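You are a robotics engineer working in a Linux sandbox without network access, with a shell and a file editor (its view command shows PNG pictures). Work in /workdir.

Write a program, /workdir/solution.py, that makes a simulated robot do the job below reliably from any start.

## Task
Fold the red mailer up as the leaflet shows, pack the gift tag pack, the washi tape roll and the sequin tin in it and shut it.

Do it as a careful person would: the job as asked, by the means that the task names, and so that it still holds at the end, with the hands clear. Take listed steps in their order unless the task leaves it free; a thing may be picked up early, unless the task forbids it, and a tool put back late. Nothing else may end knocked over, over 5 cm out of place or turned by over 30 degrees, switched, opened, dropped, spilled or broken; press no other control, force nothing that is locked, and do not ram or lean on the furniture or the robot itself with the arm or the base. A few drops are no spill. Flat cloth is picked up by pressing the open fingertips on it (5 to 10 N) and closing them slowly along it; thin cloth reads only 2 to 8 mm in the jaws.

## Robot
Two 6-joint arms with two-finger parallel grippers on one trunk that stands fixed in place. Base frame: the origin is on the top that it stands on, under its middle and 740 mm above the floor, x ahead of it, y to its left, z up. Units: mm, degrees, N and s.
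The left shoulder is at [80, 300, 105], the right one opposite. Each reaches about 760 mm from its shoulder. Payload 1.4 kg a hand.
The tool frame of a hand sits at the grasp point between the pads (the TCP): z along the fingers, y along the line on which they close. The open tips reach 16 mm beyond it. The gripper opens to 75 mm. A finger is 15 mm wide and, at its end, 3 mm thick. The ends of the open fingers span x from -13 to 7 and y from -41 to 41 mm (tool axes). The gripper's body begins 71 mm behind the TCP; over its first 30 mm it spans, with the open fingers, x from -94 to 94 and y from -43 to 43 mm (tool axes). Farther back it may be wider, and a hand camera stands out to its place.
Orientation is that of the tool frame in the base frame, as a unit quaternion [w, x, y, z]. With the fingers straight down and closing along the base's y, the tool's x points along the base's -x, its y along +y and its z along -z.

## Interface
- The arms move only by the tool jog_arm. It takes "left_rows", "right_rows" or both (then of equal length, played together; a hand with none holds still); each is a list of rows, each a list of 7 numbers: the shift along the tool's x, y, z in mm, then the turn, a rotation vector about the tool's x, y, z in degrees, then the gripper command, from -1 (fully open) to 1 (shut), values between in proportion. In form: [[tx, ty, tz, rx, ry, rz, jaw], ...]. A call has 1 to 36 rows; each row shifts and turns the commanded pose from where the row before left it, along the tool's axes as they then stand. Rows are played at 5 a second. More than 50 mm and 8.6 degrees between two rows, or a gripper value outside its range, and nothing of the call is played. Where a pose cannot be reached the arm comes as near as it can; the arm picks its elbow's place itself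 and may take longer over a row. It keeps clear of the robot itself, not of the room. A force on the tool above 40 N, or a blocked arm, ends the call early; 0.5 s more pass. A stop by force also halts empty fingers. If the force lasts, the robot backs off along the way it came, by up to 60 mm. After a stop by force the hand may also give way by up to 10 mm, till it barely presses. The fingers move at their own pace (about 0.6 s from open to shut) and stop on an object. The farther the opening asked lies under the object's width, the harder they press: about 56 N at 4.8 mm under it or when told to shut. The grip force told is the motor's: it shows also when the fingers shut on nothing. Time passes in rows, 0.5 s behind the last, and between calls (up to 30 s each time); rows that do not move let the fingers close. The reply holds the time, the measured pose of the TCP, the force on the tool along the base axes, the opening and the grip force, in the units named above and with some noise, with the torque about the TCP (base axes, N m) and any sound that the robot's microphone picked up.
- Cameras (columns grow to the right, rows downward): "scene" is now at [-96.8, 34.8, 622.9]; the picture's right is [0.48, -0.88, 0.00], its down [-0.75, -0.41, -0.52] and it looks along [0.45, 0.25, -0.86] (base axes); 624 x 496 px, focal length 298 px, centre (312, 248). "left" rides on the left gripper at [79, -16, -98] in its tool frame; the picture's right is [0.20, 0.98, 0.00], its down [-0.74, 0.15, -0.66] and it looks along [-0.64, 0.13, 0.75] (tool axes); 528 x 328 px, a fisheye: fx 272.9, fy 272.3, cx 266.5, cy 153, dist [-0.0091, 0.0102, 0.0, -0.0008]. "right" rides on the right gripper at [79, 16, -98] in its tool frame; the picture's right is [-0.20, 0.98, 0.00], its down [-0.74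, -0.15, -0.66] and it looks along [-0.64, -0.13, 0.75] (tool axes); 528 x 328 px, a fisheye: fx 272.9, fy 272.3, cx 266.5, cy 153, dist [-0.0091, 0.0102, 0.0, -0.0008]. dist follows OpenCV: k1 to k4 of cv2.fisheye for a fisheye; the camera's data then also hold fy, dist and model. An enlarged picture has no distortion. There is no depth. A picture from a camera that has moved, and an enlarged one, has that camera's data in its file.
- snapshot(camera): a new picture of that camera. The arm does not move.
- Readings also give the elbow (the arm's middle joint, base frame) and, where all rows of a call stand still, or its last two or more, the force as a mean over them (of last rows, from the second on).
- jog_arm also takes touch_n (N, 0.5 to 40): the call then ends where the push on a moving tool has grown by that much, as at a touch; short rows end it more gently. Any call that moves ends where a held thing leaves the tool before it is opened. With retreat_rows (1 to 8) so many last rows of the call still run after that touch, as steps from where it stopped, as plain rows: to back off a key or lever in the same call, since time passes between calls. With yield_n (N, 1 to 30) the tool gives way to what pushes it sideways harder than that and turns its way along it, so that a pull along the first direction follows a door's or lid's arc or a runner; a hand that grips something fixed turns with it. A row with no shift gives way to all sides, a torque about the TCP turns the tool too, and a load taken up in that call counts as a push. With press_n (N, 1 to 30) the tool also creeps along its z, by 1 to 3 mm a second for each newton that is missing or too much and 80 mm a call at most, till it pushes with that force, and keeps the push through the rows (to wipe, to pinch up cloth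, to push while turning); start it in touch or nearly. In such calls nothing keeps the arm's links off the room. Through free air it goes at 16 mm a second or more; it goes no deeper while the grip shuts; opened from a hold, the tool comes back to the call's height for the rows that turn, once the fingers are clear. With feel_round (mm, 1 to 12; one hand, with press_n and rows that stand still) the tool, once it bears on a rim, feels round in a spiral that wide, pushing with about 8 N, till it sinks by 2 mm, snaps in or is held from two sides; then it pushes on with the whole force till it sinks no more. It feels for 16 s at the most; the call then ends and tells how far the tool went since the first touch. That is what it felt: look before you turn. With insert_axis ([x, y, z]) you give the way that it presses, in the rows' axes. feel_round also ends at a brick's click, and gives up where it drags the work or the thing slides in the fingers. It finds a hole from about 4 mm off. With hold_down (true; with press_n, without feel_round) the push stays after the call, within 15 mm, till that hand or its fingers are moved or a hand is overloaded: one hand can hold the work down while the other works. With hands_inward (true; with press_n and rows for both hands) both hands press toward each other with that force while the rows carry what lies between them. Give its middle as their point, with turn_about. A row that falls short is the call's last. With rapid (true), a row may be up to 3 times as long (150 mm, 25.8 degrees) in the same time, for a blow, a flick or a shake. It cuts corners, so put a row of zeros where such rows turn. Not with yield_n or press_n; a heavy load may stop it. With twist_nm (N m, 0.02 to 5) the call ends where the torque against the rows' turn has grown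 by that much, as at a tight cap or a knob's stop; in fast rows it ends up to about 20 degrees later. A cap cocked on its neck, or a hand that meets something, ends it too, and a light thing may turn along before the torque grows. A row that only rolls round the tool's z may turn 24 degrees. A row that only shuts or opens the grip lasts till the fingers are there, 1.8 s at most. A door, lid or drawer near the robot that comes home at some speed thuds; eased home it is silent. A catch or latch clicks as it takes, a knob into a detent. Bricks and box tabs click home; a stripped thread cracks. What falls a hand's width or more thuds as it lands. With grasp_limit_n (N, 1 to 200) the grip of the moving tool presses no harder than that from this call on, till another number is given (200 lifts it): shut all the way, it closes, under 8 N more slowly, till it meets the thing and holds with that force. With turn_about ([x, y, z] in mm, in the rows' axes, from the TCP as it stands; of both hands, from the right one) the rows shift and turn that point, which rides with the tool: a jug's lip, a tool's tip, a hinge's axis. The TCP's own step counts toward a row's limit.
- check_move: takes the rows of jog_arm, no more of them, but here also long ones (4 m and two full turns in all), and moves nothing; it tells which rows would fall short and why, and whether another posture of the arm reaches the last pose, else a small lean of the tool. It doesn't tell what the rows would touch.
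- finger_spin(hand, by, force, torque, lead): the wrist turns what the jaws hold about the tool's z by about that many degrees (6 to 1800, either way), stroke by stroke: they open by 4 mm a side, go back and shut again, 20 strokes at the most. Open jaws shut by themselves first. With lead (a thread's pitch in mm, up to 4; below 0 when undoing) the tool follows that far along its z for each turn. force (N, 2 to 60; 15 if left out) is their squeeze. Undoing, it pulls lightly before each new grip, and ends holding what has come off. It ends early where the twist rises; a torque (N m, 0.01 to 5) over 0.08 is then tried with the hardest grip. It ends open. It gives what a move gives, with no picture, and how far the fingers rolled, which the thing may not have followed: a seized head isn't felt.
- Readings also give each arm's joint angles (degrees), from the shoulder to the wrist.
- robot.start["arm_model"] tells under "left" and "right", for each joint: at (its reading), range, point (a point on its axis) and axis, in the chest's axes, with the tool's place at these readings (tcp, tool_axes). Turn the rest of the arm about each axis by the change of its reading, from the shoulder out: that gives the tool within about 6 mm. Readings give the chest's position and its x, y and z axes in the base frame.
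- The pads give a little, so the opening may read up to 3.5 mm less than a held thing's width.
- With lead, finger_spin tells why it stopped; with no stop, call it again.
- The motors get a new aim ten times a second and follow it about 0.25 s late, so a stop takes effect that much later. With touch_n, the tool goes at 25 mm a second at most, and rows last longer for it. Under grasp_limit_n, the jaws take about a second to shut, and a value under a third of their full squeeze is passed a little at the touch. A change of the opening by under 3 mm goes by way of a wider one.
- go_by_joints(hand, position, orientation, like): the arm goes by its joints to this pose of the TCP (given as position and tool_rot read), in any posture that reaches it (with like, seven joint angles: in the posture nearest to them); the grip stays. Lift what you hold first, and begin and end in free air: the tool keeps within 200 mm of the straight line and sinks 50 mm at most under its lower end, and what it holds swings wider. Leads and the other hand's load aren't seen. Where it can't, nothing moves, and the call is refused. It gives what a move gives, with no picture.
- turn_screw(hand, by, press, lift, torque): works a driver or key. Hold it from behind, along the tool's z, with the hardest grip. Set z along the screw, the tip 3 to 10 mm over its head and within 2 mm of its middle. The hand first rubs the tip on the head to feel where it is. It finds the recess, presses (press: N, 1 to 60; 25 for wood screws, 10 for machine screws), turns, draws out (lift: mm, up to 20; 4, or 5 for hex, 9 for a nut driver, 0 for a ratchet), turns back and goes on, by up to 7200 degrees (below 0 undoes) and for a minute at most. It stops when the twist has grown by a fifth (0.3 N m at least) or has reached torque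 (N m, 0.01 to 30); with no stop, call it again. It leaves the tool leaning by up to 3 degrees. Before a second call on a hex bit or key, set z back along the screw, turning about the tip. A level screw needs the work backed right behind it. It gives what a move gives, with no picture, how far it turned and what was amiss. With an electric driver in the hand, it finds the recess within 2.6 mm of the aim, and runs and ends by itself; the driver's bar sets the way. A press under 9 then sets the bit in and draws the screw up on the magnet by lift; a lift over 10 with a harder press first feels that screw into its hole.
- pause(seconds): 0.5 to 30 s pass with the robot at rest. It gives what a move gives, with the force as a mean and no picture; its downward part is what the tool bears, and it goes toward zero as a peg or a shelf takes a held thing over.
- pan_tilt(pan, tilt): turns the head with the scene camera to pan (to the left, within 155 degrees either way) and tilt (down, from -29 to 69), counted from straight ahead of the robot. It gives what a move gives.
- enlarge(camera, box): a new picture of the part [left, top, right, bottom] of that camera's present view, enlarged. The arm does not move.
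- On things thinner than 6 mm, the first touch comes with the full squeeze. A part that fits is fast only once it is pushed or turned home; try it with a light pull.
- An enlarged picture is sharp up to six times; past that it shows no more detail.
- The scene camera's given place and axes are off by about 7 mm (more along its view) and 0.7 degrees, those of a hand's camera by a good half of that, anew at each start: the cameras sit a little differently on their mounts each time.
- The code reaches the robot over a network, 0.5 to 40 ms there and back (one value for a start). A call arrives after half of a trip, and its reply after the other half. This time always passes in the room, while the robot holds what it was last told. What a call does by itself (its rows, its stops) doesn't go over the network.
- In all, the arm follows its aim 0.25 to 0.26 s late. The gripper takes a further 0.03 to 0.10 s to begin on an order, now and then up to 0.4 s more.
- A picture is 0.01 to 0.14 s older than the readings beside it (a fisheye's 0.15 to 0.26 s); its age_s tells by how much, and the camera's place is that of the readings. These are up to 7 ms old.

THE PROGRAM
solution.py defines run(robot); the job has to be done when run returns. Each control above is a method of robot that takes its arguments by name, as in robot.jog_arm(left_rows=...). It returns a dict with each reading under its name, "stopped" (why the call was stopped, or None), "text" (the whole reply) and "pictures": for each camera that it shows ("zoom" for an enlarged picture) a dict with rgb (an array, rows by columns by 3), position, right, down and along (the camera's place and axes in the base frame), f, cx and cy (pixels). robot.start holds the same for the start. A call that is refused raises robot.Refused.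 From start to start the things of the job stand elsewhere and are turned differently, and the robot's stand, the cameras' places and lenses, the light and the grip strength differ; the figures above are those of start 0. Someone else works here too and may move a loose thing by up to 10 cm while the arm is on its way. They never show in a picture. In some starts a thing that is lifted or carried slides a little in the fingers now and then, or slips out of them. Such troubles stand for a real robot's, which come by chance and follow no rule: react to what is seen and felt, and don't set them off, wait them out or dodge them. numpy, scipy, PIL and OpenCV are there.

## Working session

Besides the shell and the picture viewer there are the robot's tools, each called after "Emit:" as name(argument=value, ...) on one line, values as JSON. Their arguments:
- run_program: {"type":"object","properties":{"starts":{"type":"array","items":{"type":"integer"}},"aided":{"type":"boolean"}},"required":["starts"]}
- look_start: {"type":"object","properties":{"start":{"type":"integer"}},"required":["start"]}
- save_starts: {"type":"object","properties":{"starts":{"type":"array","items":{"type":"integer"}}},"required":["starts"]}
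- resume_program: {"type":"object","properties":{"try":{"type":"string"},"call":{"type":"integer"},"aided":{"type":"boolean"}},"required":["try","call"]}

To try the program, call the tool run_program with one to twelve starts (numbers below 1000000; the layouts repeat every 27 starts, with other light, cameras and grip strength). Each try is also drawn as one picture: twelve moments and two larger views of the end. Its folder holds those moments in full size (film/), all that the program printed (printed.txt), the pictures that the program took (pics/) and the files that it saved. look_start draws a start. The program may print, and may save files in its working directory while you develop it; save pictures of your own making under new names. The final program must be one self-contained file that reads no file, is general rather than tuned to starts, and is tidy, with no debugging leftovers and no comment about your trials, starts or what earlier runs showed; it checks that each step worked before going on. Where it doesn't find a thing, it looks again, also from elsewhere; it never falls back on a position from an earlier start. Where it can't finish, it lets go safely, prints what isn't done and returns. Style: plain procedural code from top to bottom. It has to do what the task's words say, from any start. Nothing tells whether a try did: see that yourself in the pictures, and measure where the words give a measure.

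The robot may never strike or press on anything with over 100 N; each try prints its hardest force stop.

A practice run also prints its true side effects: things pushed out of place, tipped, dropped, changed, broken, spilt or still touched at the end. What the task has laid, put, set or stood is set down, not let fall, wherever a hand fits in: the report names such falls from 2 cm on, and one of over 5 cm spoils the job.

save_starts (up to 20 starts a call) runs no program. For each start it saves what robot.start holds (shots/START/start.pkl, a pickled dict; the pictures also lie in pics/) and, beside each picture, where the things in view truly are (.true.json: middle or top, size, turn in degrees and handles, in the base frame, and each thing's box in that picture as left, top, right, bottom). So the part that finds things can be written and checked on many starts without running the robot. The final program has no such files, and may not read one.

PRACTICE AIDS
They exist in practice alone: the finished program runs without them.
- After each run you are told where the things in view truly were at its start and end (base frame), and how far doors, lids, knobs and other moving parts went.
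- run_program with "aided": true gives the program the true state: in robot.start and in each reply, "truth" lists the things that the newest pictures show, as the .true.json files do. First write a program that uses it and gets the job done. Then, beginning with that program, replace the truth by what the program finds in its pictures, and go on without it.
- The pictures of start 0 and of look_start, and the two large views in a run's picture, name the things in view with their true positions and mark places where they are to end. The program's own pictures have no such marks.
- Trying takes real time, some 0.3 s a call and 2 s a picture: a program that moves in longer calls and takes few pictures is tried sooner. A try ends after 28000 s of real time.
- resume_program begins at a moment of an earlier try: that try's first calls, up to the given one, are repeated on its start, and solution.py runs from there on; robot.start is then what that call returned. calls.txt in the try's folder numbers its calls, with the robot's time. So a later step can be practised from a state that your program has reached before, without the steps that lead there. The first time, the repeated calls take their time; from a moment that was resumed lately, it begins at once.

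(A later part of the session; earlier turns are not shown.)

```bash
cd /workdir; cat my/lib.py
```

```text
import re
from contextlib import suppress
from itertools import product, takewhile

import cv2
import numpy as np
from scipy.ndimage import map_coordinates
from scipy.optimize import least_squares
from scipy.spatial.distance import cdist
from scipy.spatial.transform import Rotation as Rot
UP = np.array([0., 0., 1.])
BASE = {'left': np.array([60., 300., 0.]), 'right': np.array([60., -300., 0.])}
SIDE = {'left': 1, 'right': -1}
OTHER = {'left': 'right', 'right': 'left'}
LIMITS = np.array([[-148, 148], [-88, 118], [2, 175], [-88, 88], [-88, 88], [-118, 118]], float)
STIFF = np.array([80., 80, 60, 10, 12, 10]) * 1000
SAG = np.array([0, 0.45 / 400, 0.4 / 400, 0.35 / 100, 0.8 / 100, 0])
USUAL_ERROR = np.array([0, 0, 0, 0, 0, 0, 0, 0, 0, 0, -0.7, -0.6, 0, 0, 0, 0, 0, 0])
ERROR_SPREAD = np.array([1, 1, 1, 2, 2, 2.5, 4, 4, 2, 0.3, 0.3, 0.4, 4, 4, 4, 0.4, 0.4, 0.4])
TIP = np.array([-1., 0, 15.])
GRIPPER = [(x, k * y, z) for k in (-1, 0, 1) for x, y, z in [(0, 6, 14), (-37, 10, -15), (-95, 25, -57), (-95, 45, -72), (-95, 45, -100),
                                                            (-45, 48, -75), (5, 48, -75), (-66, 22, -195), (-22, 22, -195)]]
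HULL = {hand: np.array(GRIPPER + [(x, -m * y, -98) for x in (62, 96) for y in (0, 32)]) for hand, m in SIDE.items()}
S = {}


class Setback(Exception):
    pass


class Unfinished(Exception):
    pass


def unit(v):
    v = np.asarray(v, float)
    return v / np.sqrt(v @ v)


def rotation(degrees):
    return cv2.Rodrigues(np.radians(np.asarray(degrees, float)))[0]


def turn(axis, deg):
    return rotation(unit(axis) * deg)


def cross(a, b):
    return np.array([a[1] * b[2] - a[2] * b[1], a[2] * b[0] - a[0] * b[2], a[0] * b[1] - a[1] * b[0]])


def frame(z, x):
    z = unit(z)
    x = unit(np.asarray(x, float) - z * np.dot(x, z))
    return np.column_stack([x, cross(z, x), z])


def ik(hand, P, R):
    W = P - 166.3 * R[:, 2] - 44 * R[:, 0] - BASE[hand]
    az = np.arctan2(W[1], W[0])
    r = np.array([np.cos(az), np.sin(az), 0])
    n = cross(UP, r)
    side = np.arcsin(np.clip(R[:, 2] @ n, -1, 1))
    pitch = np.arctan2(R[:, 2] @ r, R[2, 2]) % (2 * np.pi)
    u, v = W @ r - 20 - 74 * np.sin(pitch), W[2] - 105 - 74 * np.cos(pitch)
    c = (u * u + v * v - 264 ** 2 - 252.2 ** 2) / (2 * 264 * 252.2)
    e = np.arccos(np.clip(c, -1, 1))
    sh = np.arctan2(u, v) - np.arctan2(252.2 * np.sin(e), 264 + 252.2 * np.cos(e))
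    el = e + np.radians(13.76)
    x0 = r * np.cos(pitch) - UP * np.sin(pitch)
    roll = np.arctan2(cross(x0, R[:, 0]) @ R[:, 2], x0 @ R[:, 0])
    q = np.degrees([az, sh, el, pitch - sh - el, side, roll])
    slack = min((q - LIMITS[:, 0]).min(), (LIMITS[:, 1] - q).min(), np.degrees(e) - 12 if c < 1 else -12 - 100 * (c - 1))
    return q, slack


def chain(hand, q):
    az, sh, el, wr, side, roll = np.radians(q)
    r = np.array([np.cos(az), np.sin(az), 0])
    n = cross(UP, r)
    along = lambda a: r * np.sin(a) + UP * np.cos(a)
    pitch = sh + el + wr
    shoulder = BASE[hand] + 20 * r + 105 * UP
    elbow = shoulder + 264 * along(sh)
    wrist = elbow + 252.2 * along(sh + el - np.radians(13.76))
    W = wrist + 74 * along(pitch)
    z = along(pitch) * np.cos(side) + n * np.sin(side)
    R = frame(z, turn(z, np.degrees(roll)) @ along(pitch + np.pi / 2))
    return W + 166.3 * z + 44 * R[:, 0], R, [BASE[hand], shoulder, elbow, wrist, W, W], [UP, n, n, n, -along(pitch + np.pi / 2), z]


def fk(hand, q):
    return chain(hand, q)[:2]


def clearance(hand, P, R):
    base, shoulder, elbow = chain(hand, ik(hand, P, R)[0])[2][:3]
    gaps = []
    for part, radius in [((83, -20 * SIDE[hand], -114), 11), ((-37, 0, -77), 68), ((-10, 0, -10), 40)]:
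        for a, b, thickness in [(shoulder, elbow, 50), (base, base + 95 * UP, 66)]:
            p, d = P + R @ part - a, b - a
            gaps.append(np.linalg.norm(p - np.clip(p @ d / (d @ d), 0, 1) * d) - radius - thickness)
    return min(gaps)


def room(hand, P, R):
    return min(ik(hand, P, R)[1], (clearance(hand, P, R) - 15) / 3)


def obstacle_gap(points):
    gaps = [100]
    if S.get('leaflet'):
        u, v, z = ((points - S['leaflet'][0]) @ S['leaflet'][1]).T
        gaps.append(np.max([abs(u) - 210, 0.47 * z - 0.88 * v, z - 265], 0).min())
    if S.get('board'):
        centre, B, half = S['board']
        u, v, z = abs((points - centre) @ B).T
        inner = np.maximum(u - half[0], v - half[1])
        gaps.append(np.minimum(np.maximum(inner, 10 * (z - 5)) + 10, np.maximum(inner + 22, 3 * (z - 15))).min())
    return min(gaps)


def leeway(hand, P, R):
    points = P + HULL[hand] @ R.T
    x, y, z = points.T
    pole, other_arm = np.hypot(x + 0.3 * z, y).min() - 75, np.hypot(x - 60, y + 300 * SIDE[hand]).min() - 62
    return min(room(hand, P, R), (min(obstacle_gap(points), pole, other_arm) - 12) / 3)


def spaced(hand, P, R):
    out = unit((P - BASE[hand]) * [1, 1, 0])
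    for _ in range(12):
        if clearance(hand, P, R) < 30:
            P = P + 8 * out
    return P, R


def torques(hand, q, point, F):
    P, R, joints, axes = chain(hand, q)
    return np.array([axis @ cross(P + R @ point - joint, F) for joint, axis in zip(joints, axes)])


def sagged(hand, q):
    return q + SAG * torques(hand, q, np.array([-35, 0, -110]), -UP)


def corrected(hand, q, error):
    P, R = fk(hand, q + error[:6])
    Q = rotation([error[9], error[10], 0])
    return BASE[hand] + error[6:9] + (1 + error[11] / 100) * Q @ (P - BASE[hand]), Q @ R


def true_pose(hand, P, R):
    return corrected(hand, sagged(hand, ik(hand, P, R)[0]), S['error'][hand])


def motor_pose(hand, P, R):
    p, Q = P, R
    for _ in range(3):
        got, turned = true_pose(hand, p, Q) if ik(hand, p, Q)[1] > -12 else (P, R)
        p, Q = p + P - got, R @ turned.T @ Q
    q, slack = ik(hand, p, Q)
    return (p, Q) if slack > 0 else fk(hand, np.clip(q, *LIMITS.T))


def note(r):
    S['last'] = r
    S['clicks'] = S.get('clicks', 0) + str(r.get('heard')).count('click')
    return r


def wait(seconds):
    note(S['robot'].pause(seconds=seconds))


def reading(hand):
    r = S['last']
    w, x, y, z = r[hand + '_tool_rot']
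    return np.array(r[hand + '_position'], float), Rot.from_quat([x, y, z, w]).as_matrix()


def measured(hand):
    return true_pose(hand, *reading(hand))


def force(hand):
    return np.array(S['last'][hand + '_ft_force'])


def sync(hand):
    S['cmd'][hand] = measured(hand)


def begin(robot):
    S.update(robot=robot, last=robot.start, cmd={}, jaw={}, error=dict(scene=np.zeros(6), left=USUAL_ERROR, right=USUAL_ERROR))
    for h in BASE:
        sync(h)
        S['jaw'][h] = 1 - 2 * min(robot.start[h + '_width'], 75) / 75
        if S['jaw'][h] > 0.9: S['jaw'][h] = 1
        if S['jaw'][h] < -0.97: S['jaw'][h] = -1


def blend(R0, R1, t):
    return R0 @ Rot.from_rotvec(t * Rot.from_matrix(R0.T @ R1).as_rotvec()).as_matrix()


def between(a, b, t):
    return a[0] + t * (b[0] - a[0]), blend(a[1], b[1], t)


def dense(start, poses, step, ang=7.0):
    out = []
    for a, b in zip([start, *poses], poses):
        turned = np.degrees(Rot.from_matrix(a[1].T @ b[1]).magnitude())
        n = int(max(1, np.ceil(max(np.linalg.norm(b[0] - a[0]) / step, turned / ang) - 1e-6)))
        out += [between(a, b, k / n) for k in range(1, n + 1)]
    return out


def play(paths, jaws=None, resumes=5, **opts):
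    S['jaw'].update(jaws or {})
    for h, path in paths.items():
        sl = [ik(h, *p)[1] for p in path]
        if min(sl) < 0: say('UNREACH', h, int(np.argmin(sl)), len(sl), ik(h, *path[int(np.argmin(sl))]))
    count = min(36, max(map(len, paths.values())))
    rows, before = {h + '_rows': [] for h in paths}, dict(S['cmd'])
    for h, path in paths.items():
        P0, R0 = motor_pose(h, *S['cmd'][h])
        for k in range(count):
            S['cmd'][h] = path[min(k, len(path) - 1)]
            P, R = motor_pose(h, *S['cmd'][h])
            rows[h + '_rows'].append([*map(float, R0.T @ (P - P0)), *map(float, Rot.from_matrix(R0.T @ R).as_rotvec(degrees=True)), float(S['jaw'][h])])
            P0, R0 = P, R
    try:
        r = note(S['robot'].jog_arm(**rows, **opts))
    except S['robot'].Refused as refusal:
        S['cmd'].update(before)
        raise Setback(refusal)
    short = {h: re.search(r'row (\d+).*short by ([\d.]+)', r[key]) for h in paths for key in r if key.startswith(h + ' hand out of reach')}
    if r['stopped']:
        row = re.search(r'row (\d+) \((\w+) hand', r['stopped'])
        harmless = row and ('left the tool' in r['stopped'] or row[2] not in paths)
        paths = {h: paths.get(h, [S['cmd'][h]]) for h in BASE}
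        for h in BASE:
            sync(h)
        if not (harmless and resumes):
            raise Setback(r['stopped'])
        return play({h: dense(S['cmd'][h], path[int(row[1]) - 1:] or path[-1:], 30) for h, path in paths.items()}, None, resumes - 1, **opts)
    if short:
        count = min(int(row[1]) for row in short.values())
        S['cmd'].update({h: measured(h) if h in short else path[:count][-1] for h, path in paths.items()})
        if not resumes or max(float(row[2]) for row in short.values()) > 30:
            raise Setback('out of reach')
    rest = {h: dense(S['cmd'][h], path[count:], 46, 8.3) for h, path in paths.items() if path[count:]}
    return play(rest, None, resumes - bool(short), **opts) if rest else r


def move(hand, poses, step=30, jaw=None, **opts):
    return play({hand: dense(S['cmd'][hand], poses, step)}, None if jaw is None else {hand: jaw}, **opts)


def shift(hand, d, step=30, **opts):
    P, R = S['cmd'][hand]
    return move(hand, [(P + np.asarray(d, float), R)], step, **opts)


def grip(hand, jaw, rows=3, **opts):
    return play({hand: [S['cmd'][hand]] * rows}, {hand: jaw}, **opts)


def joint_path(hand, P, R):
    q0, q1 = ik(hand, *S['cmd'][hand])[0], ik(hand, P, R)[0]
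    n = int(max(2, np.abs(q1 - q0).max() / 5))
    lowest = min(P[2], S['cmd'][hand][0][2])
    stations = [fk(hand, q0 + (q1 - q0) * k / n) for k in range(1, n)]
    return dense(S['cmd'][hand], [spaced(hand, np.r_[p[:2], max(p[2], lowest)], Q) for p, Q in stations] + [(P, R)], 44, 8.0)


def swing(hand, P, R, jaw=None):
    return play({hand: joint_path(hand, np.asarray(P, float), R)}, None if jaw is None else {hand: jaw})


def settle(hand, tol=1.0, tries=3):
    goal = S['cmd'][hand]
    for _ in range(tries):
        sync(hand)
        if np.linalg.norm(S['cmd'][hand][0] - goal[0]) < tol:
            break
        move(hand, [goal, goal])
    S['cmd'][hand] = goal


def settle_both():
    goal = dict(S['cmd'])
    for hand in BASE:
        sync(hand)
    both(goal.get, goal.get)


def pose_at(hand, p, R, F=None, tip=TIP):
    P = np.asarray(p, float) - R @ tip
    if F is None:
        return P, R
    q = ik(hand, P, R)[0]
    return fk(hand, q + np.degrees(torques(hand, q, tip, F) / STIFF))


def leaning(hand, p, tilt, roll=0):
    r = unit((np.asarray(p) - BASE[hand]) * [1, 1, 0])
    z = -UP * np.cos(np.radians(tilt)) + r * np.sin(np.radians(tilt))
    return frame(z, turn(z, roll) @ -r)


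def both(*stations, step=30, jaw=None, **opts):
    paths, at = {h: [] for h in BASE}, dict(S['cmd'])
    for station in stations:
        goal = {h: station(h) for h in BASE}
        n = max(len(dense(at[h], [goal[h]], step)) for h in BASE)
        for h in BASE:
            paths[h] += [between(at[h], goal[h], k / n) for k in range(1, n + 1)]
        at = goal
    return play(paths, None if jaw is None else dict.fromkeys(BASE, jaw), **opts)


def panel_table():
    span = lambda x, y0, y1: [(-x, y0), (x, y0), (x, y1), (-x, y1)]
    table = {'floor': (None, 0, (0, 0), span(98.3, -61.5, 61.5)),
             'front': ('floor', 61.5, (0, -1), span(95, -125.5, -61.5)),
             'back': ('floor', 61.5, (0, 1), span(95, 61.5, 126.5)),
             'lid': ('back', 126.5, (0, 1), span(87, 126.5, 245.7)),
             'tuck': ('lid', 245.7, (0, 1), [(-81, 245.7), (81, 245.7), (81, 286), (76, 298), (64, 304), (-64, 304), (-76, 298), (-81, 286)])}
    for s in (1, -1):
        side = lambda points, t=1: [(s * x, t * y) for x, y in points]
        ear = [(95, 64), (150.5, 64), (150.5, 108), (125, 122), (95, 124)]
        table.update({('front ear', s): ('front', 95, (s, 0), side(ear, -1)),
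                      ('back ear', s): ('back', 95, (s, 0), side(ear)),
                      ('wing', s): ('lid', 87, (s, 0), side([(87, 127), (105, 133), (125, 152), (141, 177), (141, 219), (87, 239)])),
                      ('outer', s): ('floor', 98.3, (s, 0), side([(98.3, -61.5), (163.3, -61.5), (163.3, 61.5), (98.3, 61.5)])),
                      ('top', s): (('outer', s), 163.3, (s, 0), side([(163.3, -58), (170.1, -58), (170.1, 58), (163.3, 58)])),
                      ('inner', s): (('top', s), 170.1, (s, 0), side([(170.1, -58), (231, -55.5), (231, 55.5), (170.1, 58)]))})
    return {k: (parent, at, np.array([*d, 0.]), np.array([(x, y, 1.5) for x, y in outline])) for k, (parent, at, d, outline) in table.items()}


PANELS = panel_table()


def twist(point, axis):
    K = np.zeros((4, 4))
    K[:3, :3] = np.cross(np.eye(3), axis)
    K[:3, 3] = cross(point, axis)
    return K


HINGES = {name: twist(d * at + 1.5 * UP, cross(d, UP) if parent else UP) for name, (parent, at, d, _) in PANELS.items()}


def fold(box):
    placed = {}
    for name, (parent, *_) in PANELS.items():
        K, angle = HINGES[name], np.radians(box.get(name, 0) if parent else box['yaw'])
        M = np.eye(4) + np.multiply.outer(np.sin(angle), K) + np.multiply.outer(1 - np.cos(angle), K @ K)
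        if not parent:
            M[..., 0, 3], M[..., 1, 3] = box['x'], box['y']
        placed[name] = placed[parent] @ M if parent else M
    return {name: (M[..., :3, :3], M[..., :3, 3]) for name, M in placed.items()}


def on(box, name, x, y, z=1.5):
    R, t = fold(box)[name]
    return t + R @ np.array([x, y, z], float)


def tool(hand, p, z, y):
    z = unit(z)
    return max((frame(z, cross(s * np.asarray(y, float), z)) for s in (1, -1)), key=lambda R: ik(hand, *pose_at(hand, p, R))[1])


def lean(d, deg):
    return -UP * np.cos(np.radians(deg)) + unit(d) * np.sin(np.radians(deg))


def tip_of(hand, tip=TIP):
    P, R = measured(hand)
    return P + R @ tip


def press(hand, p, R, newtons, aside=0):
    move(hand, [pose_at(hand, p + 12 * UP, R)], step=20)
    settle(hand, tries=1)
    move(hand, [pose_at(hand, p, R), pose_at(hand, p, R, -4 * UP)], step=8)
    p = tip_of(hand)
    move(hand, [pose_at(hand, p, R, -newtons * UP), pose_at(hand, p, R, aside - newtons * UP)], step=12)
    S['held', hand] = p, R


def unpress(hand, rise=40):
    p, R = tip_of(hand), S.pop(('held', hand))[1]
    move(hand, [pose_at(hand, p, R), pose_at(hand, p + rise * UP, R)], step=15)
```

```bash
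cd /workdir; cat my/ops.py | head -400
```

```text
def jaw_for(gap):
    return 1 - gap / 37.5


def home(hand):
    p = np.array([290., SIDE[hand] * 300, 120])
    return pose_at(hand, p, leaning(hand, p, 15))


def axes(box):
    B = turn(UP, box['yaw'])
    return B[:, 0], B[:, 1]


def nearest_first(p):
    return sorted(BASE, key=lambda hand: np.linalg.norm(p - BASE[hand]))


def near_end(box, hand, x):
    return x * np.sign(axes(box)[0] @ (BASE[hand] - inside(box, 0, 0, 0)))


def pinching(hand):
    return 1 < S['last'][hand + '_width'] < 6 or DRY


def back_off(hand, by=70):
    P, R = S['cmd'][hand]
    move(hand, [(P - by * R[:, 2], R)])


def reach(hand, p, R, jaw, by=70, tip=TIP):
    swing(hand, *pose_at(hand, p - by * R[:, 2], R, tip=tip), jaw=jaw)


def pad_of(R, facing, gap):
    return TIP - np.sign(R[:, 1] @ facing) * np.array([0, gap / 2, 0])


def slide(box, goal):
    d = inside(goal, 0, 0, 0) - inside(box, 0, 0, 0)
    d *= min(1.7, 190 / np.linalg.norm(d))

    def merit(choice):
        hand, p, R = choice
        return min(3, *(leeway(hand, *pose_at(hand, q, R)) for q in (p, p + 50 * UP, p + d, p + d + 40 * UP)))

    spots = [(hand, inside(box, x, y, 3)) for hand in nearest_first(inside(box, 0, 0, 0))
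             for x, y in [(0, 0), (0, 95), (0, 186), (130, 0), (-130, 0)]]
    hand, p, R = max(((hand, p, leaning(hand, p + d / 2, tilt)) for hand, p in spots for tilt in (0, 8, 15)), key=merit)
    reach(hand, p + 20 * UP, R, 1, 30)
    p = land(hand, p, R)
    st(hand, 'touch')
    move(hand, [pose_at(hand, p + d * k, R, -4 * UP + 4 * unit(d)) for k in (0, 0.5, 1)], step=12)
    st(hand, 'slid')
    S['held', hand] = p, R
    unpress(hand, 50)


def pivoted(box, degrees):
    pivot = inside(box, 0, -70, 0)
    x, y, _ = pivot + turn(UP, degrees) @ (inside(box, 0, 0, 0) - pivot)
    return dict(x=x, y=y, yaw=box['yaw'] + degrees)


def shove(box, degrees):
    m, stops = np.sign(degrees), [pivoted(box, a) for a in np.linspace(0, degrees, 6)]
    p, middle = inside(box, 104 * m, 268, 0), inside(stops[2], 80 * m, 264, 0)
    hand = nearest_first(middle)[0]
    R = max((leaning(hand, middle, tilt) for tilt in (15, 25, 35)), key=lambda R: min(6, leeway(hand, *pose_at(hand, p + 3 * UP, R))))
    reach(hand, p + 20 * UP, R, 1, 30)
    land(hand, p, R)
    for stop in stops:
        move(hand, [pose_at(hand, inside(stop, 82 * m, 264, tip_of(hand)[2]), R, -4 * UP - 1.5 * m * axes(stop)[0])], step=8)
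        st(hand, 'shove'); expect(0, 'shove', **stop)
    S['held', hand] = p, R
    unpress(hand, 50)


def land(hand, p, R, tip=TIP):
    p = p * [1, 1, 0]
    move(hand, [pose_at(hand, p + 14 * UP, R, None, tip)])
    settle(hand, tries=1)
    move(hand, [pose_at(hand, p - 6 * UP, R, None, tip)], step=5)
    return p + tip_of(hand, tip)[2] * UP


def flap_edge(box, flap, x):
    _, _, d, outline = PANELS[flap]
    return inside(box, x, d[1] * (outline @ d).max(), 0), -turn(UP, box['yaw']) @ d


def flip_grasp(hand, box, flap, x, deg, leans=(0, 6, -6, 12, -12, 18, -18)):
    edge, inward = flap_edge(box, flap, x)
    across, options = cross(UP, inward), []
    for aside in leans:
        for s in (1, -1):
            R = turn(inward, aside) @ frame(-UP, s * across)
            poses = [pose_at(hand, edge + 74 * inward + h * UP, turn(across, a) @ R, None, pad_of(R, -inward, 74)) for a, h in [(-7, 33), (-7, 3), (deg / 2, 43), (deg, 3)]]
            P, Q = poses[-1]
            ease = min((P + HULL[hand] @ Q.T)[HULL[hand][:, 2] < -50, 2].min() / 3 - 4, *(leeway(hand, *pose) for pose in poses))
            options.append((min(ease, 4) - abs(aside) / 100 + min(ik(hand, *pose)[1] for pose in poses) / 1000, R))
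    return max(options, key=lambda option: option[0])


def flip(hand, box, flap, x, deg, dip):
    edge, inward = flap_edge(box, flap, x)
    tipped = lambda a, R: turn(cross(UP, inward), a) @ R
    ease, R = flip_grasp(hand, box, flap, x, deg); say('flip ease', hand, ease, R[:, 2])
    pusher, anchor = pad_of(R, inward, 74), pad_of(R, -inward, 74)
    swing(hand, *pose_at(hand, edge - 9 * inward + 35 * UP, tipped(-7, R), None, pusher), jaw=jaw_for(74))
    p = land(hand, edge - 9 * inward, tipped(-7, R), pusher)
    move(hand, [pose_at(hand, p + k * inward, tipped(-7, R), -3 * UP + 1.5 * inward, pusher) for k in (0, 18)], step=5)
    st(hand, 'abut', pusher); expect(0, 'abut')
    p = tip_of(hand, pusher) + 74 * inward + 3 * UP
    at = lambda a, n: pose_at(hand, p, tipped(a, R), 2 * inward - n * UP, anchor)
    move(hand, [at(-dip, 6), at(-dip, 16)], step=6)
    st(hand, 'anchored', anchor); st(hand, '', pusher)
    r = grip(hand, 1, 6, grasp_limit_n=12)
    gap = r[hand + '_width']
    p, anchor = p - (74 - gap) / 2 * inward, pad_of(R, -inward, gap)
    st(hand, 'squeezed', anchor); say(r[hand + '_finger_force'])
    try:
        for group in np.array_split(np.linspace(-2, deg, 24), 4):
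            if S['last'][hand + '_width'] < 53 and not DRY:
                break
            move(hand, [at(a, 20) for a in group])
            st(hand, 'flip', anchor); expect(0, 'flip', **{flap: group[-1] + 4})
        else:
            wait(2)
            move(hand, [at(0.45 * deg, 20)], step=10)
    except Setback:
        pass
    R = measured(hand)[1]
    move(hand, [pose_at(hand, tip_of(hand, anchor) + 2 * UP, R, None, anchor)] * 3, jaw=-1, grasp_limit_n=200)
    anchor = pad_of(R, -inward, 75)
    move(hand, [pose_at(hand, p + 14 * UP, R, None, anchor), pose_at(hand, p + 45 * UP, R, None, anchor)], step=12)
    st(hand, 'flipped', anchor); expect(0, 'flipped', **{flap: deg / 2})


def pinch_front(hand, box, x, R):
    angle = np.radians(box['front'])
    edge_y, edge_z = -61.5 - 64 * np.cos(angle), 1.5 + 64 * np.sin(angle)
    depth = min(26, edge_z - 7)
    p = inside(box, x, max(edge_y + 27, -88), edge_z - depth)
    reach(hand, p, R, -1, depth + 25)
    move(hand, [pose_at(hand, p + 12 * UP, R)])
    settle(hand, tries=1)
    move(hand, [pose_at(hand, p, R)], step=10)
    st(hand, 'astride'); expect(0, 'astride')
    grip(hand, 1, 5, grasp_limit_n=16)
    st(hand, 'closing')
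    move(hand, [pose_at(hand, inside(box, x, -68, 66 - depth), R)], step=5)
    grip(hand, 1, 3, grasp_limit_n=200)
    st(hand, 'gripped'); expect(0, 'gripped', front=88)


def carried(box, route, P, R):
    P, R = (P - inside(box, 0, 0, 0)) @ turn(UP, box['yaw']), turn(UP, -box['yaw']) @ R
    return [(inside(stop, *P), turn(UP, stop['yaw']) @ R) for stop in route]


def carry_grasp(hand, box, route):
    ex, ey = axes(box)
    options = []
    for aside in (0, 10, -10, 20, -20):
        for s in (1, -1):
            R = turn(ey, aside) @ frame(-UP, s * ex)
            paths = [carried(box, route, *pose_at(hand, inside(box, near_end(box, hand, 24), y, z), R)) for y, z in [(-64, 45), (-90, 75)]]
            ease = np.minimum.accumulate([min(leeway(hand, *a), leeway(hand, *b)) for a, b in zip(*paths)])
            count = max(2, (ease > 0).sum())
            options.append((10 * count + min(ease[count - 1], 6) - abs(aside) / 100 + min(ik(hand, *pose)[1] for pose in paths[0]) / 1000, hand, R, route[:count]))
    return max(options, key=lambda option: option[0])


def carry(hand, box, R, route):
    ey = axes(box)[1]
    pinch_front(hand, box, near_end(box, hand, 24), R)
    p = tip_of(hand)
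    p = p + (-64 - (p - inside(box, 0, 0, 0)) @ ey) * ey + 4 * UP
    poses = carried(box, route, *pose_at(hand, p, R))
    move(hand, [(P - k * axes(stop)[1], Q) for (P, Q), stop, k in zip(poses, route, np.linspace(0, 10, len(route)))], step=20)
    settle(hand, tries=1)
    shift(hand, -4 * UP)
    st(hand, 'carried'); expect(0, 'carried', **route[-1])
    P, R = S['cmd'][hand]
    move(hand, [(P - 18 * axes(route[-1])[1], R)] * 3, jaw=-1)
    back_off(hand, 40)
    st(hand, 'left'); expect(0, 'left', front=44)


def hold_wall(box, hand, goal):
    ex, ey = axes(box)
    m = -SIDE[hand]
    y = -61.5 - 32 * np.cos(np.radians(box['front']))
    p = on(box, 'floor', 35 * m, y, 22)
    R = tool(hand, p, lean(-m * ex, 32), ey)
    reach(hand, p, R, -1, 70)
    move(hand, [pose_at(hand, p, R)], step=15)
    settle(hand, tries=1)
    st(hand, 'astride'); expect(0, 'astride')
    R = turn(ex, 7) @ R
    move(hand, [pose_at(hand, p + (-64 - y) * 0.6 * ey + 4 * UP, R)] * 2, jaw=0)
    grip(hand, 1, 3, grasp_limit_n=16)
    grip(hand, 1, 2, grasp_limit_n=200)
    z = tip_of(hand)[2]
    p, R = on(goal, 'floor', 35 * m, -64.5, z), turn(UP, goal['yaw'] - box['yaw']) @ R
    move(hand, [pose_at(hand, p + 6 * UP, R)], step=15)
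    settle(hand, tries=1)
    move(hand, [pose_at(hand, p, R), pose_at(hand, p, R, -14 * UP)], step=10)
    S['held', hand] = p, R
    st(hand, 'held'); expect(0, 'held', front=83, **goal)


def fold_ear(box, hand, wall):
    ex, ey = axes(box)
    m, d = -SIDE[hand], PANELS[wall][2][1]
    ear = (wall + ' ear', m)
    spot = lambda a, r, off=0: on({**box, ear: a}, ear, m * (95 + r), d * 88, -off)
    R = frame(lean(-m * ex, 56), -ey) if d > 0 else tool(hand, spot(0, 40), lean(-m * ex, 54), ey)
    swung = lambda a: turn(UP, -m * (d > 0) * np.clip((a - 30) / 2.2, 0, 42)) @ R
    start = box.get(ear, 0)
    reach(hand, spot(start, 46, 16), R, 1, 60)
    move(hand, [pose_at(hand, spot(start, 46, 16), R)])
    settle(hand, tries=1)
    st(hand, 'by'); expect(0, 'by')
    for group in [(20, 45), (70, 95), (120, 148)]:
        move(hand, [pose_at(hand, spot(a, 42), swung(a), 3 * unit(spot(a, 42, -1) - spot(a, 42))) for a in group], step=8)
        st(hand, 'ear'); expect(0, 'ear', **{wall[0] + 'e_' + 'pm'[m < 0]: group[-1]})
    wait(5); st(hand, '5s')
    move(hand, [pose_at(hand, spot(a, r), swung(a)) for a, r in [(130, 46), (95, 50), (60, 60)]], step=15)
    back_off(hand, 50)
    st(hand, 'free'); expect(0, 'free', **{wall[0] + 'e_' + 'pm'[m < 0]: 88})


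def square_back(box, hand, seconds):
    ex, ey = axes(box)
    m = -SIDE[hand]
    R = frame(lean(-m * ex, 60), -ey)
    at = lambda x, y, z, F=None: pose_at(hand, on(box, 'floor', m * x, y, z), R, F)
    swing(hand, *at(135, 105, 55), jaw=1)
    move(hand, [at(80, 105, 36)], step=15)
    st(hand, 'behind'); expect(0, 'behind')
    move(hand, [at(80, 68, 40, -2 * ey), at(80, 66, 40, -5 * ey)], step=8)
    wait(seconds); st(hand, 'square'); expect(0, 'square', back=90)
    move(hand, [at(80, 66, 40), at(85, 88, 40), at(150, 88, 50)], step=8)
    st(hand, 'free'); expect(0, 'free', back=85)


def sideways(box, hand, tilt, forward=0):
    ex, ey = axes(box)
    return turn(ex, forward) @ frame(lean(SIDE[hand] * ex, tilt), -ey)


def upright_front(box, hand):
    ex, ey = axes(box)
    p, R = S['held', hand]
    p, R = S['held', hand] = p + 3 * ey, turn(ex, -8) @ R
    move(hand, [pose_at(hand, p, R), pose_at(hand, p, R, -14 * UP)], step=8)
    st(hand, 'upright'); expect(0, 'upright', front=90)


def roll_side(box, hand):
    holder, m = OTHER[hand], -SIDE[hand]
    held, square = S['held', holder]
    pivot, Q = inside(box, -98 * m, 0, 0), turn(axes(box)[1], -9 * m)
    below = lambda x: pose_at(hand, inside(box, x * m, 0, 14), sideways(box, hand, 56))
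    reach(hand, inside(box, 250 * m, 0, 14), sideways(box, hand, 56), 1, 30)
    move(holder, [pose_at(holder, held, square), pose_at(holder, pivot + Q @ (held - pivot) + 3 * UP, Q @ square)], step=8)
    move(hand, [below(250)])
    settle(hand, tries=1)
    st(hand, 'tilted')
    move(hand, [below(208)], step=10)
    st(hand, 'under'); expect(0, 'under')
    upright_front(box, holder)

    def at(o, t, i, tilt, forward, newtons, tip=TIP):
        shape = {**box, ('outer', m): o, ('top', m): t, ('inner', m): i}
        return pose_at(hand, on(shape, ('inner', m), 208 * m, -5, 0), sideways(box, hand, tilt, forward), newtons * fold(shape)['inner', m][0][:, 2], tip)

    for shapes in [[(20, 3, 5, 56, 0, 1), (40, 5, 10, 52, 0, 1)], [(62, 8, 12, 45, 5, 2), (82, 12, 18, 35, 12, 2)], [(85, 25, 30, 20, 20, 3), (85, 40, 45, 5, 25, 4)]]:
        move(hand, [at(*s) for s in shapes], step=8)
        o, t, i = shapes[-1][:3]
        st(hand, 'roll'); expect(0, 'roll', **{k + '_' + 'pm'[m < 0]: v for k, v in dict(outer=o, top=t, inner=i).items()})
    for newtons in (7, 0):
        if abs((tip_of(hand) - inside(box, 0, 0, 0)) @ axes(box)[0]) < 85:
            break
        if not newtons:
            raise Setback('the side wall does not roll over')
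        move(hand, [at(82, 12, 18, 35, 12, 2), at(85, 25, 30, 20, 20, newtons), at(85, 40, 45, 5, 25, newtons)], step=8); st(hand, 'again')
    for gap in (20, 40, 58):
        move(hand, [at(85, 40, 45, 0, 25, 4, pad_of(sideways(box, hand, 0, 25), m * axes(box)[0], gap))] * 2, jaw=jaw_for(gap))
    st(hand, 'open'); expect(0, 'open')


def catch_side(box, hand):
    m = -SIDE[hand]
    out, start = m * axes(box)[0], box['outer', m]
    upright_front(box, OTHER[hand])

    def at(angle, off, newtons=0):
        R = sideways(box, hand, np.clip(98 - angle, 0, 58), 25)
        p = on({**box, ('outer', m): angle}, ('outer', m), 148 * m, -5, 0)
        return pose_at(hand, p + off * out, R, -newtons * out, pad_of(R, -out, 72))

    swing(hand, *at(start, 60), jaw=jaw_for(72))
    move(hand, [at(start, 20)], step=15)
    settle(hand, tries=1)
    st(hand, 'by'); expect(0, 'by')
    for angle in np.linspace(start, 88, 4)[1:]:
        move(hand, [at(angle, 0, 2)], step=8)
        st(hand, 'catch'); expect(0, 'catch', **{'outer_' + 'pm'[m < 0]: angle})


def comb_side(box, hand):
    m, R = -SIDE[hand], sideways(box, hand, 0, 25)
    for z, gap in [(55, 58), (40, 50), (30, 40), (24, 32)]:
        move(hand, [pose_at(hand, inside(box, 104 * m, -5, z), R, -3 * UP, pad_of(R, -m * axes(box)[0], gap))], step=5, jaw=jaw_for(gap))
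        st(hand, 'comb'); expect(0, 'comb')


def lock_side(box, hand):
    at = lambda z: pose_at(hand, inside(box, -94 * SIDE[hand], -5, z), sideways(box, hand, 0, 25))
    clicks = S['clicks']
    for newtons in (6, 3, 12):
        move(hand, [at(24)], step=6)
        for _ in range(7):
            squeezed = grip(hand, 1, 3, grasp_limit_n=200)[hand + '_width']; st(hand, 'squeeze')
            if squeezed <= 11.5:
                break
            grip(hand, 1, 3, grasp_limit_n=5)
        if squeezed < 6 and not DRY:
            break
        grip(hand, 1, 3, grasp_limit_n=newtons)
        move(hand, [at(0)], step=3); st(hand, 'drag')
        grip(hand, jaw_for(14)); st(hand, 'eased')
        if DRY or S['clicks'] > clicks:
            break
        move(hand, [at(36)], step=8)
    expect(0, 'pinch', **{k + '_' + 'pm'[SIDE[hand] > 0]: 90 for k in ('outer', 'top', 'inner')})
    grip(hand, jaw_for(36 if S['clicks'] > clicks else 70), grasp_limit_n=200)
    back_off(hand, 90)
    st(hand, 'done')


def unload(hand):
    R = S.pop(('held', hand), measured(hand))[1]
    move(hand, [pose_at(hand, tip_of(hand), R)], step=15)


def set_down(hand):
    if S.pop(('load', hand), False) and S['last'][hand + '_width'] > 12:
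        shift(hand, -tip_of(hand)[2] * UP, step=5, touch_n=8)


def part_fingers(hand):
    width = S['last'][hand + '_width']
    if width > 0.8 or DRY:
        grip(hand, jaw_for(np.clip(width + 12, 40, 75)), grasp_limit_n=200); expect(0, 'parted', **({'front': 50} if abs(S['box'].get(('inner', 1), 0)) < 45 and S['box'].get('front', 0) > 70 else {}))


def let_go(hand):
    unload(hand)
    part_fingers(hand)
    leave(hand)


def leave(hand):
    p, R = tip_of(hand), S['cmd'][hand][1]
    p[2] = max(p[2], 105)
    away = [pose_at(hand, p + [0, 40 * SIDE[hand], 0], R), pose_at(hand, p + [-20, 170 * SIDE[hand], 0], R)]
    first, *rest = [spaced(hand, *pose) for pose in dense(S['cmd'][hand], away, 30)]
    move(hand, [first, *takewhile(lambda pose: ik(hand, *pose)[1] > -3, rest)], step=44)
    swing(hand, *home(hand))


def pin_floor(box, hand):
    ey = axes(box)[1]
    p = inside(box, 10 * SIDE[hand], -15, 3)
    R = tool(hand, p, lean(ey, 43), ey)
    reach(hand, p + 12 * UP, R, 1, 80)
    press(hand, p, R, 18, 4 * ey)
    st(hand, 'hold'); expect(0, 'hold')


def over_crease(box, hand, r, angle):
    return on({**box, 'back': angle}, 'back', 15 * SIDE[hand], 61.5 + r, 0)


def facing_crease(box, hand, tilt):
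    ey = axes(box)[1]
    return frame(lean(-ey, tilt), tool(hand, over_crease(box, hand, 260, 5), lean(-ey, 55), UP)[:, 0])


def lift_lid(box, hand):
    pad = pad_of(facing_crease(box, hand, 55), UP, 40)
    below = lambda r, z, tilt: pose_at(hand, over_crease(box, hand, r, 0) + z * UP, facing_crease(box, hand, tilt), None, pad)
    swing(hand, *below(258, 40, 58), jaw=jaw_for(40))
```

```bash
cd /workdir; cat my/ops.py | tail -n +401
```

```text
    level = np.clip(58 * np.sin(np.radians(box['tuck'])) - 4, 9, 16)
    move(hand, [below(258, level, 60)])
    settle(hand, tries=1)
    st(hand, 'level', pad)
    move(hand, [below(222, level + 2, 62)], step=8)
    st(hand, 'under', pad); expect(0, 'under', lid=8)

    def at(back, lid, tuck):
        p = on({**box, 'back': back, 'lid': lid, 'tuck': tuck}, 'tuck', 15 * SIDE[hand], 280)
        return pose_at(hand, p, facing_crease(box, hand, 90 - back - lid - tuck))

    move(hand, [at(4, 8, 14)], step=12)
    grip(hand, 1, 3)
    st(hand, 'pinched'); expect(0, 'pinched', back=5, lid=15, tuck=6)
    for back, lid, tuck in [(25, 12, 0), (50, 10, -5), (75, 8, -22)]:
        move(hand, [at(back - short, lid, tuck) for short in (14, 7, 0)], step=20)
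        st(hand, 'arc'); expect(0, 'arc', back=back, lid=lid, tuck=tuck)
    move(hand, [at(60, 10, -12), at(48, 10, -5), at(35, 10, 0)], step=20)
    grip(hand, jaw_for(30), 2)
    back_off(hand, 45)
    st(hand, 'off'); expect(0, 'off', back=38, lid=8, tuck=0)


def crease_back(box, hand):
    def at(r, angle, tilt, aside=0, newtons=0):
        R = turn(UP, SIDE[hand] * aside) @ facing_crease(box, hand, tilt)
        return pose_at(hand, over_crease(box, hand, r, angle), R, newtons * fold({**box, 'back': angle})['back'][0][:, 2])

    move(hand, [at(280, 20, 62, 5), at(265, 12, 66, 10), at(215, 13, 70, 15)], step=25, jaw=1)
    st(hand, 'low'); expect(0, 'low', back=25, lid=0)
    move(hand, [at(205, 35, 78, 20), at(195, 54, 80, 20)], step=20)
    st(hand, 'lifted'); expect(0, 'lifted', back=54)
    move(hand, [at(140, 54, 80, 20), at(90, 52, 76, 18), at(54, 50, 70, 12)], step=15)
    st(hand, 'down'); expect(0, 'down', back=52)
    for angle, tilt, newtons in [(70, 64, 5), (90, 60, 5), (115, 55, 6), (135, 48, 7), (147, 42, 9), (159, 37, 14)]:
        move(hand, [at(48, angle, tilt, 0, newtons)], step=8)
        st(hand, 'over'); expect(0, 'over', back=angle, lid=5)
    wait(8); st(hand, 'dwell')
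    move(hand, [at(52, 115, 52), at(55, 85, 58), at(75, 55, 60), at(140, 30, 55)], step=15)
    st(hand, 'free'); expect(0, 'free', back=80)


def inside(box, x, y, z):
    return on(box, 'floor', x, y, z)


def finger_room(p, R, other):
    at, yaw = S['seen'][other]
    fingers = np.array([p + side * R[:, 1] + along * unit(R[:, 0] * [-1, -1, 0]) for side in (40, -40) for along in (-20, -6, 8)])
    offset = abs((fingers - at) @ turn(UP, yaw or 0))[:, :2]
    return np.linalg.norm(offset, axis=1).min() - 25 if yaw is None else np.linalg.norm(np.maximum(offset - [40, 25], 0), axis=1).min()


def grasp_for(hand, p, yaw, tilt):
    out, mailer = unit((p - BASE[hand]) * [1, 1, 0]), rim_points(S['box'])
    ways = [turn(UP, a) @ out for a in range(-90, 91, 15)] if yaw is None else [turn(UP, yaw + a)[:, 0] for a in (0, 180)]

    def merit(R):
        P = pose_at(hand, p, R)[0]
        gaps = [finger_room(p, R, other) - 8 for other in S['seen'] if yaw is None]
        for Q in (P, P - 85 * R[:, 2]):
            gaps += [room(hand, Q, R), (cdist(Q + HULL[hand] @ R.T, mailer).min() - 25) / 3]
        return min(6, *gaps) + 2 * R[:, 2] @ out

    return max((frame(lean(d, t), -d) for d in ways for t in (tilt, tilt - 10, tilt - 20)), key=merit)


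def hover(hand, name, p, yaw, tilt):
    for _ in range(4):
        reach(hand, p, grasp_for(hand, p, yaw, tilt), -1, 85)
        wait(0.5)
        view, before = snap(hand), p
        S['seen'].update(items_around(view, p))
        keep('hover', hand, view, name=name)
        if name not in S['seen']:
            break
        p, yaw = S['seen'].pop(name)
        R = grasp_for(hand, p, yaw, tilt)
        if np.linalg.norm(p - before) < 15 and R[:, 0] @ S['cmd'][hand][1][:, 0] > 0.9:
            return p, R, yaw
    raise Setback(f'the {name} is not under the hand')


def holding(hand):
    width = S['last'][hand + '_width']
    if not 38 < width < 58 and not DRY:
        raise Setback('nothing in the fingers')
    return width


def pick(hand, p, R):
    move(hand, [pose_at(hand, p + 22 * UP, R)])
    settle(hand, tries=1)
    move(hand, [pose_at(hand, p - 4 * UP, R)], step=7)
    say('down', tip_of(hand), force(hand))
    if tip_of(hand)[2] > p[2] + 11:
        raise Setback('a finger came down on something')
    move(hand, [pose_at(hand, np.r_[p[:2], tip_of(hand)[2] + 3], R)])
    grip(hand, 1, 5, grasp_limit_n=20)
    say('gripped', tip_of(hand), S['last'][hand + '_width'])
    holding(hand)
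    S['load', hand] = True
    move(hand, [pose_at(hand, p + 32 * UP, R)], step=15)


def placing(box, hand, x, y, z, tilt):
    ey = axes(box)[1]
    return pose_at(hand, inside(box, -SIDE[hand] * x, y, z), frame(lean(ey, tilt), -ey))


def place(box, hand, x, y, tilt):
    at = lambda x, y, z, more=0: placing(box, hand, x, y, z, tilt + more)
    over = min(y, 0) - 25
    swing(hand, *at(190, over, 42))
    holding(hand); expect(0, 'beside')
    move(hand, [at(175, over, 95), at(x, over, 95)])
    expect(0, 'above')
    move(hand, [at(x, y - 5, 75, 4)])
    settle(hand, tries=1)
    holding(hand); expect(0, 'above')
    move(hand, [at(x, y, 28)], step=15)
    settle(hand, tries=1); st(hand, 'low')
    move(hand, [at(x, y, 15)], step=6)
    y, tilt = y + 15, tilt + 5
    move(hand, [at(x, y, 15), at(x, y, 5), at(x, y, 5)], step=4)
    st(hand, 'down')
    del S['load', hand]
    grip(hand, jaw_for(S['last'][hand + '_width'] + 11 if S['last'][hand + '_width'] > 38 else 60), grasp_limit_n=200)
    expect(0, 'open')
    move(hand, [at(x, y, 30), at(x, y - 3, 52)], step=10)


def set_aside(box, hand, name):
    spots = [inside(box, -SIDE[hand] * x, y, 3) for x, y in [(215, 20), (160, 20), (165, -60)]]
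    p = max(spots, key=lambda p: min([110, 70 + obstacle_gap(p[None]), *(np.linalg.norm(p - at) for at, _ in S['seen'].values())]))
    R = placing(box, hand, 0, 0, 0, 27)[1]
    swing(hand, *pose_at(hand, p + 40 * UP, R))
    holding(hand)
    move(hand, [pose_at(hand, p - 2 * UP, R)], step=7)
    del S['load', hand]
    grip(hand, -1, grasp_limit_n=200)
    move(hand, [pose_at(hand, p + 50 * UP, R)])
    S['seen'][name] = p, None


def nudge(box, hand, y, tilt):
    at = lambda x, z: placing(box, hand, x, y, z, tilt)
    move(hand, [at(-20, 50)], step=10, jaw=1)
    settle(hand, tries=1)
    move(hand, [at(-20, 15)], step=8)
    st(hand, 'before'); expect(0, 'before')
    move(hand, [at(19, 15)], step=6)
    settle(hand, tries=1)
    st(hand, 'nudged'); expect(0, 'nudged')
    move(hand, [at(8, 16), at(8, 52)], step=10)


def withdraw(box, hand):
    P, R = S['cmd'][hand]
    ex, ey = axes(box)
    P = P + 25 * UP - 8 * ey
    out = P + 25 * UP - (20 + max(0, (P - inside(box, 0, 0, 0)) @ ey)) * ey
    move(hand, [(P, R), (out, R), (out - SIDE[hand] * 190 * ex, R)])


def hold_box(box, hand, goal):
    ex, ey = axes(box)
    m = -SIDE[hand]
    p = inside(box, 45 * m, -63, 42)
    R = tool(hand, p, lean(-m * ex, 32), ey)
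    swing(hand, *pose_at(hand, inside(box, 220 * m, -85, 105), R), jaw=jaw_for(50))
    move(hand, [pose_at(hand, inside(box, 80 * m, -68, 100), R)])
    move(hand, [pose_at(hand, p, R)], step=15)
    settle(hand, tries=1)
    grip(hand, 1, grasp_limit_n=200)
    S['held', hand] = p, R
    bring(box, hand, goal)


def bring(box, hand, goal):
    p, R = inside(goal, -45 * SIDE[hand], -63, 42), turn(UP, goal['yaw'] - box['yaw']) @ S['held', hand][1]
    move(hand, [pose_at(hand, p + 2 * UP, R)], step=15)
    settle(hand, tries=1)
    move(hand, [pose_at(hand, p, R, -8 * UP)] * 2, step=10)
    S['held', hand] = p, R
    st(hand, 'held'); expect(0, 'held', **goal)


def wing_spot(box, hand, angle, r, off=0):
    m = -SIDE[hand]
    return on({**box, ('wing', m): angle}, ('wing', m), m * (87 + r), 192, -off)


def bend_wings(box):
    ex = axes(box)[0]
    now = {h: box.get(('wing', -SIDE[h]), 0) for h in BASE}

    def at(hand, angle, r=30):
        R = turn(UP, SIDE[hand] * angle) @ frame(lean(SIDE[hand] * ex, 55), -UP)
        return pose_at(hand, wing_spot(box, hand, angle, r, -1.5), R)

    play({h: joint_path(h, *at(h, now[h], 100)) for h in BASE}, dict.fromkeys(BASE, jaw_for(56)))
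    both(lambda h: at(h, now[h]), step=20)
    settle_both()
    st('left', 'astride'); expect(0, 'astride')
    both(*[S['cmd'].get] * 4, jaw=1, grasp_limit_n=25)
    st('left', 'pinched'); st('right', '')
    for goal in (dict(left=122, right=35), dict(left=56, right=122), dict(left=58, right=58)):
        both(*[lambda h, t=t: at(h, now[h] + t * (goal[h] - now[h])) for t in np.linspace(0, 1, 11)[1:]], step=15)
        now = goal
        st('left', 'bent'); st('right', ''); expect(0, 'bent', wing_m=now['left'], wing_p=now['right'])
    both(*[S['cmd'].get] * 2, jaw=jaw_for(40), grasp_limit_n=200)
    both(lambda h: at(h, now[h], 85), lambda h: at(h, 20, 125))
    st('left', 'free'); expect(0, 'free')


def crease_wings(box):
    ex, ey = axes(box)
    R = {h: frame(lean(SIDE[h] * ex, 72), -UP) for h in BASE}
    start = {h: box.get(('wing', -SIDE[h]), 0) for h in BASE}

    def at(hand, angle, r, gap, newtons=0, off=0):
        return pose_at(hand, wing_spot(box, hand, angle, r) - off * SIDE[hand] * ex, R[hand], newtons * SIDE[hand] * ex, pad_of(R[hand], ey, gap))

    tips = lambda tag, gap: [st(h, tag, pad_of(R[h], ey, gap)) for h in BASE]
    play({h: joint_path(h, *at(h, start[h], 38, 62, 0, 45)) for h in BASE}, dict.fromkeys(BASE, jaw_for(62)))
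    both(lambda h: at(h, start[h], 38, 62, 0, 16), step=15)
    settle_both()
    tips('by', 62); expect(0, 'by')
    for angles in [(75, 90), (100, 112)]:
        both(*[lambda h, a=a: at(h, a, 38, 62, 3) for a in angles], step=6)
        tips('pushed', 62); expect(0, 'pushed', wing_m=angles[-1], wing_p=angles[-1])
    for angle, gap in [(130, 42), (146, 30), (162, 18)]:
        both(*[lambda h: at(h, angle, 41, gap, 3)] * 3, step=6, jaw=jaw_for(gap), grasp_limit_n=14)
        tips('over', gap); expect(0, 'over', wing_m=angle, wing_p=angle)
    wait(4); tips('4s', gap)
    for angle, r, gap in [(150, 40, 24), (136, 38, 31), (118, 34, 35)]:
        both(*[lambda h: at(h, angle, r, gap)] * 2, step=6, jaw=jaw_for(gap), grasp_limit_n=200)
        tips('easing', gap)
    both(lambda h: at(h, 90, 30, gap), lambda h: at(h, 90, 30, gap, 0, 14), step=5)
    tips('eased', gap)
    both(lambda h: at(h, 90, 30, gap, 0, 70), step=20)
    tips('free', gap); expect(0, 'free', wing_m=92, wing_p=92)


def fold_tuck(box, hand):
    m = -SIDE[hand]
    ex, ey = axes(box)
    p = on(box, 'tuck', 55 * m, 278)
    R = frame(lean(-m * ex, 66), -UP)

    def at(lid, tuck, F=None):
        shape = {**box, 'lid': lid, 'tuck': tuck}
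        return pose_at(hand, on(shape, 'tuck', 55 * m, 278), turn(ex, box['back'] + lid + tuck - 90) @ R, F)

    reach(hand, p, R, jaw_for(60), 60)
    move(hand, [pose_at(hand, p, R)], step=15)
    settle(hand, tries=1)
    grip(hand, 1)
    st(hand, 'pinched'); expect(0, 'pinched')
    for group in [[(-4, 15), (-8, 30), (-12, 50)], [(-16, 70), (-20, 90), (-22, 104)]]:
        move(hand, [at(*a) for a in group], step=10)
        st(hand, 'tuck'); expect(0, 'tuck', lid=group[-1][0], tuck=group[-1][1])
    wait(5); st(hand, '5s')
    move(hand, [at(-12, 80), at(0, 52)], step=12)
    grip(hand, jaw_for(40)); back_off(hand, 60)
    st(hand, 'free'); expect(0, 'free', lid=0, tuck=50)


def pointing(way, azimuth, tilt, roll):
    d = turn(UP, azimuth) @ way
    return frame(lean(d, tilt), turn(lean(d, tilt), roll) @ -d)


def back_stop(box, hand):
    ex, ey = axes(box)
    m = -SIDE[hand]
    R = pointing(-m * ex, 35 * m, 63, 50 * m)
    at = lambda x, y, z, F=None: pose_at(hand, inside(box, m * x, y, z), R, F)
    swing(hand, *at(115, 105, 55), jaw=1)
    expect(0, 'beside')
    move(hand, [at(46, 84, 38)])
    settle(hand, tries=1)
    move(hand, [at(46, 63 + 38 * np.cos(np.radians(box['back'])), 38)], step=6)
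    st(hand, 'behind'); expect(0, 'behind')


def shut(box, hand):
    s = SIDE[hand]
    ex, ey = axes(box)
    leant = lambda tilt, aside: turn(ex, tilt) @ frame(lean(s * ex, aside), -s * ex)

    x, y, _ = inside(box, 0, 38 * np.cos(np.radians(box['back'])), 0)
    square = {**box, 'x': x, 'y': y, 'back': 90}

    def astride(lid, tuck, tilt, aside, widest):
        shape, R = {**(box if lid < 8 else square), 'lid': lid, 'tuck': tuck}, leant(tilt, aside)
        p, n = on(shape, 'tuck', 40 * s, 283 if lid < 30 else 287 if tuck < 100 else 284, -2), fold(shape)['lid'][0][:, 2]
        gap = min(widest, (on(shape, 'lid', 0, 200, 0) - p) @ n / (turn(ex, tilt) @ ey @ n))
        return pose_at(hand, p, R, fold(shape)['tuck'][0][:, 2], pad_of(R, ey, widest if tuck < 100 else gap)), widest if tuck < 100 else gap

    def on_lid(lid, tilt, gap, newtons, off=0):
        R = leant(tilt, 10)
        return pose_at(hand, on({**square, 'lid': lid}, 'lid', 35 * s, 208, -off), R, -newtons * UP, pad_of(R, -ey, gap))

    ajar = box.get('lid', 0)
    (P, R), gap = astride(ajar, box['tuck'], 12, np.clip(42 - 0.4 * ajar, 24, 42), 60)
    swing(hand, P + 25 * UP - 125 * s * ex, R, jaw=jaw_for(gap))
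    move(hand, [(P + 25 * UP, R), (P + 12 * UP, R)])
    settle(hand, tries=1)
    st(hand, 'over'); expect(0, 'over')
    for lid, tuck, *hold in [(10, 66, 10, 38, 60), (24, 70, 8, 32, 60), (38, 72, 10, 26, 60), (38, 95, 10, 24, 52), (38, 122, 10, 22, 60),
                             (50, 124, 21, 14, 60), (61, 124, 30, 10, 60)]:
        if lid < min(ajar, 38):
            continue
        pose, gap = astride(max(lid, ajar), tuck, *hold)
        move(hand, [pose, pose], step=5, jaw=jaw_for(gap))
        if lid in (24, 50):
            settle(hand, tries=1)
        st(hand, 'lower', pad_of(pose[1], ey, gap)); expect(0, 'lower', back=90, lid=max(lid, ajar), tuck=tuck)
        if tuck == 72 and measured(hand)[0][2] > pose[0][2] + 14:
            raise Setback('the finger missed the tuck flap')
    for lid, tilt, gap in [(70, 30, 40), (74, 12, 43), (79, 0, 57), (84, -4, 72)]:
        move(hand, [on_lid(lid, tilt, gap, 3)] * 2, step=5, jaw=jaw_for(gap))
        st(hand, 'enter', pad_of(R, -ey, gap)); expect(0, 'enter', lid=lid, tuck=98)
    move(hand, [on_lid(91, -4, gap, 10)], step=5)
    st(hand, 'shut', pad_of(R, -ey, gap)); expect(0, 'shut', lid=90, tuck=90)
    wait(2)
    move(hand, [on_lid(90, -4, gap, 0), on_lid(90, 0, gap, 0, 35)], step=10)
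    st(hand, 'off')


def press_home(box, hand):
    ex, ey = axes(box)
    R = turn(ex, 35) @ frame(lean(SIDE[hand] * ex, 10), -SIDE[hand] * ex)
    at = lambda y, z, F=None: pose_at(hand, inside(box, 40 * SIDE[hand], y, z), R, F)
    swing(hand, *at(-92, 105), jaw=1)
    move(hand, [at(-92, 48)], step=20)
    settle(hand, tries=1)
    move(hand, [at(-65, 48)], step=6)
    stop = S['cmd'][OTHER[hand]]
    play({hand: [at(-63, 48, n * ey) for n in (2, 4, 6, 6)], OTHER[hand]: [pose_at(OTHER[hand], *stop, -n * ey, 0 * TIP) for n in (1, 2, 4, 4)]})
    st(hand, 'squared'); expect(0, 'squared')
    play({hand: dense(S['cmd'][hand], [at(-68, 48), at(-88, 48), at(-88, 95)], 15), OTHER[hand]: [stop]})
    press(hand, inside(box, 30 * SIDE[hand], -40, 70), R, 10)
    st(hand, 'pressed'); expect(0, 'pressed')
    unpress(hand, 55)
```

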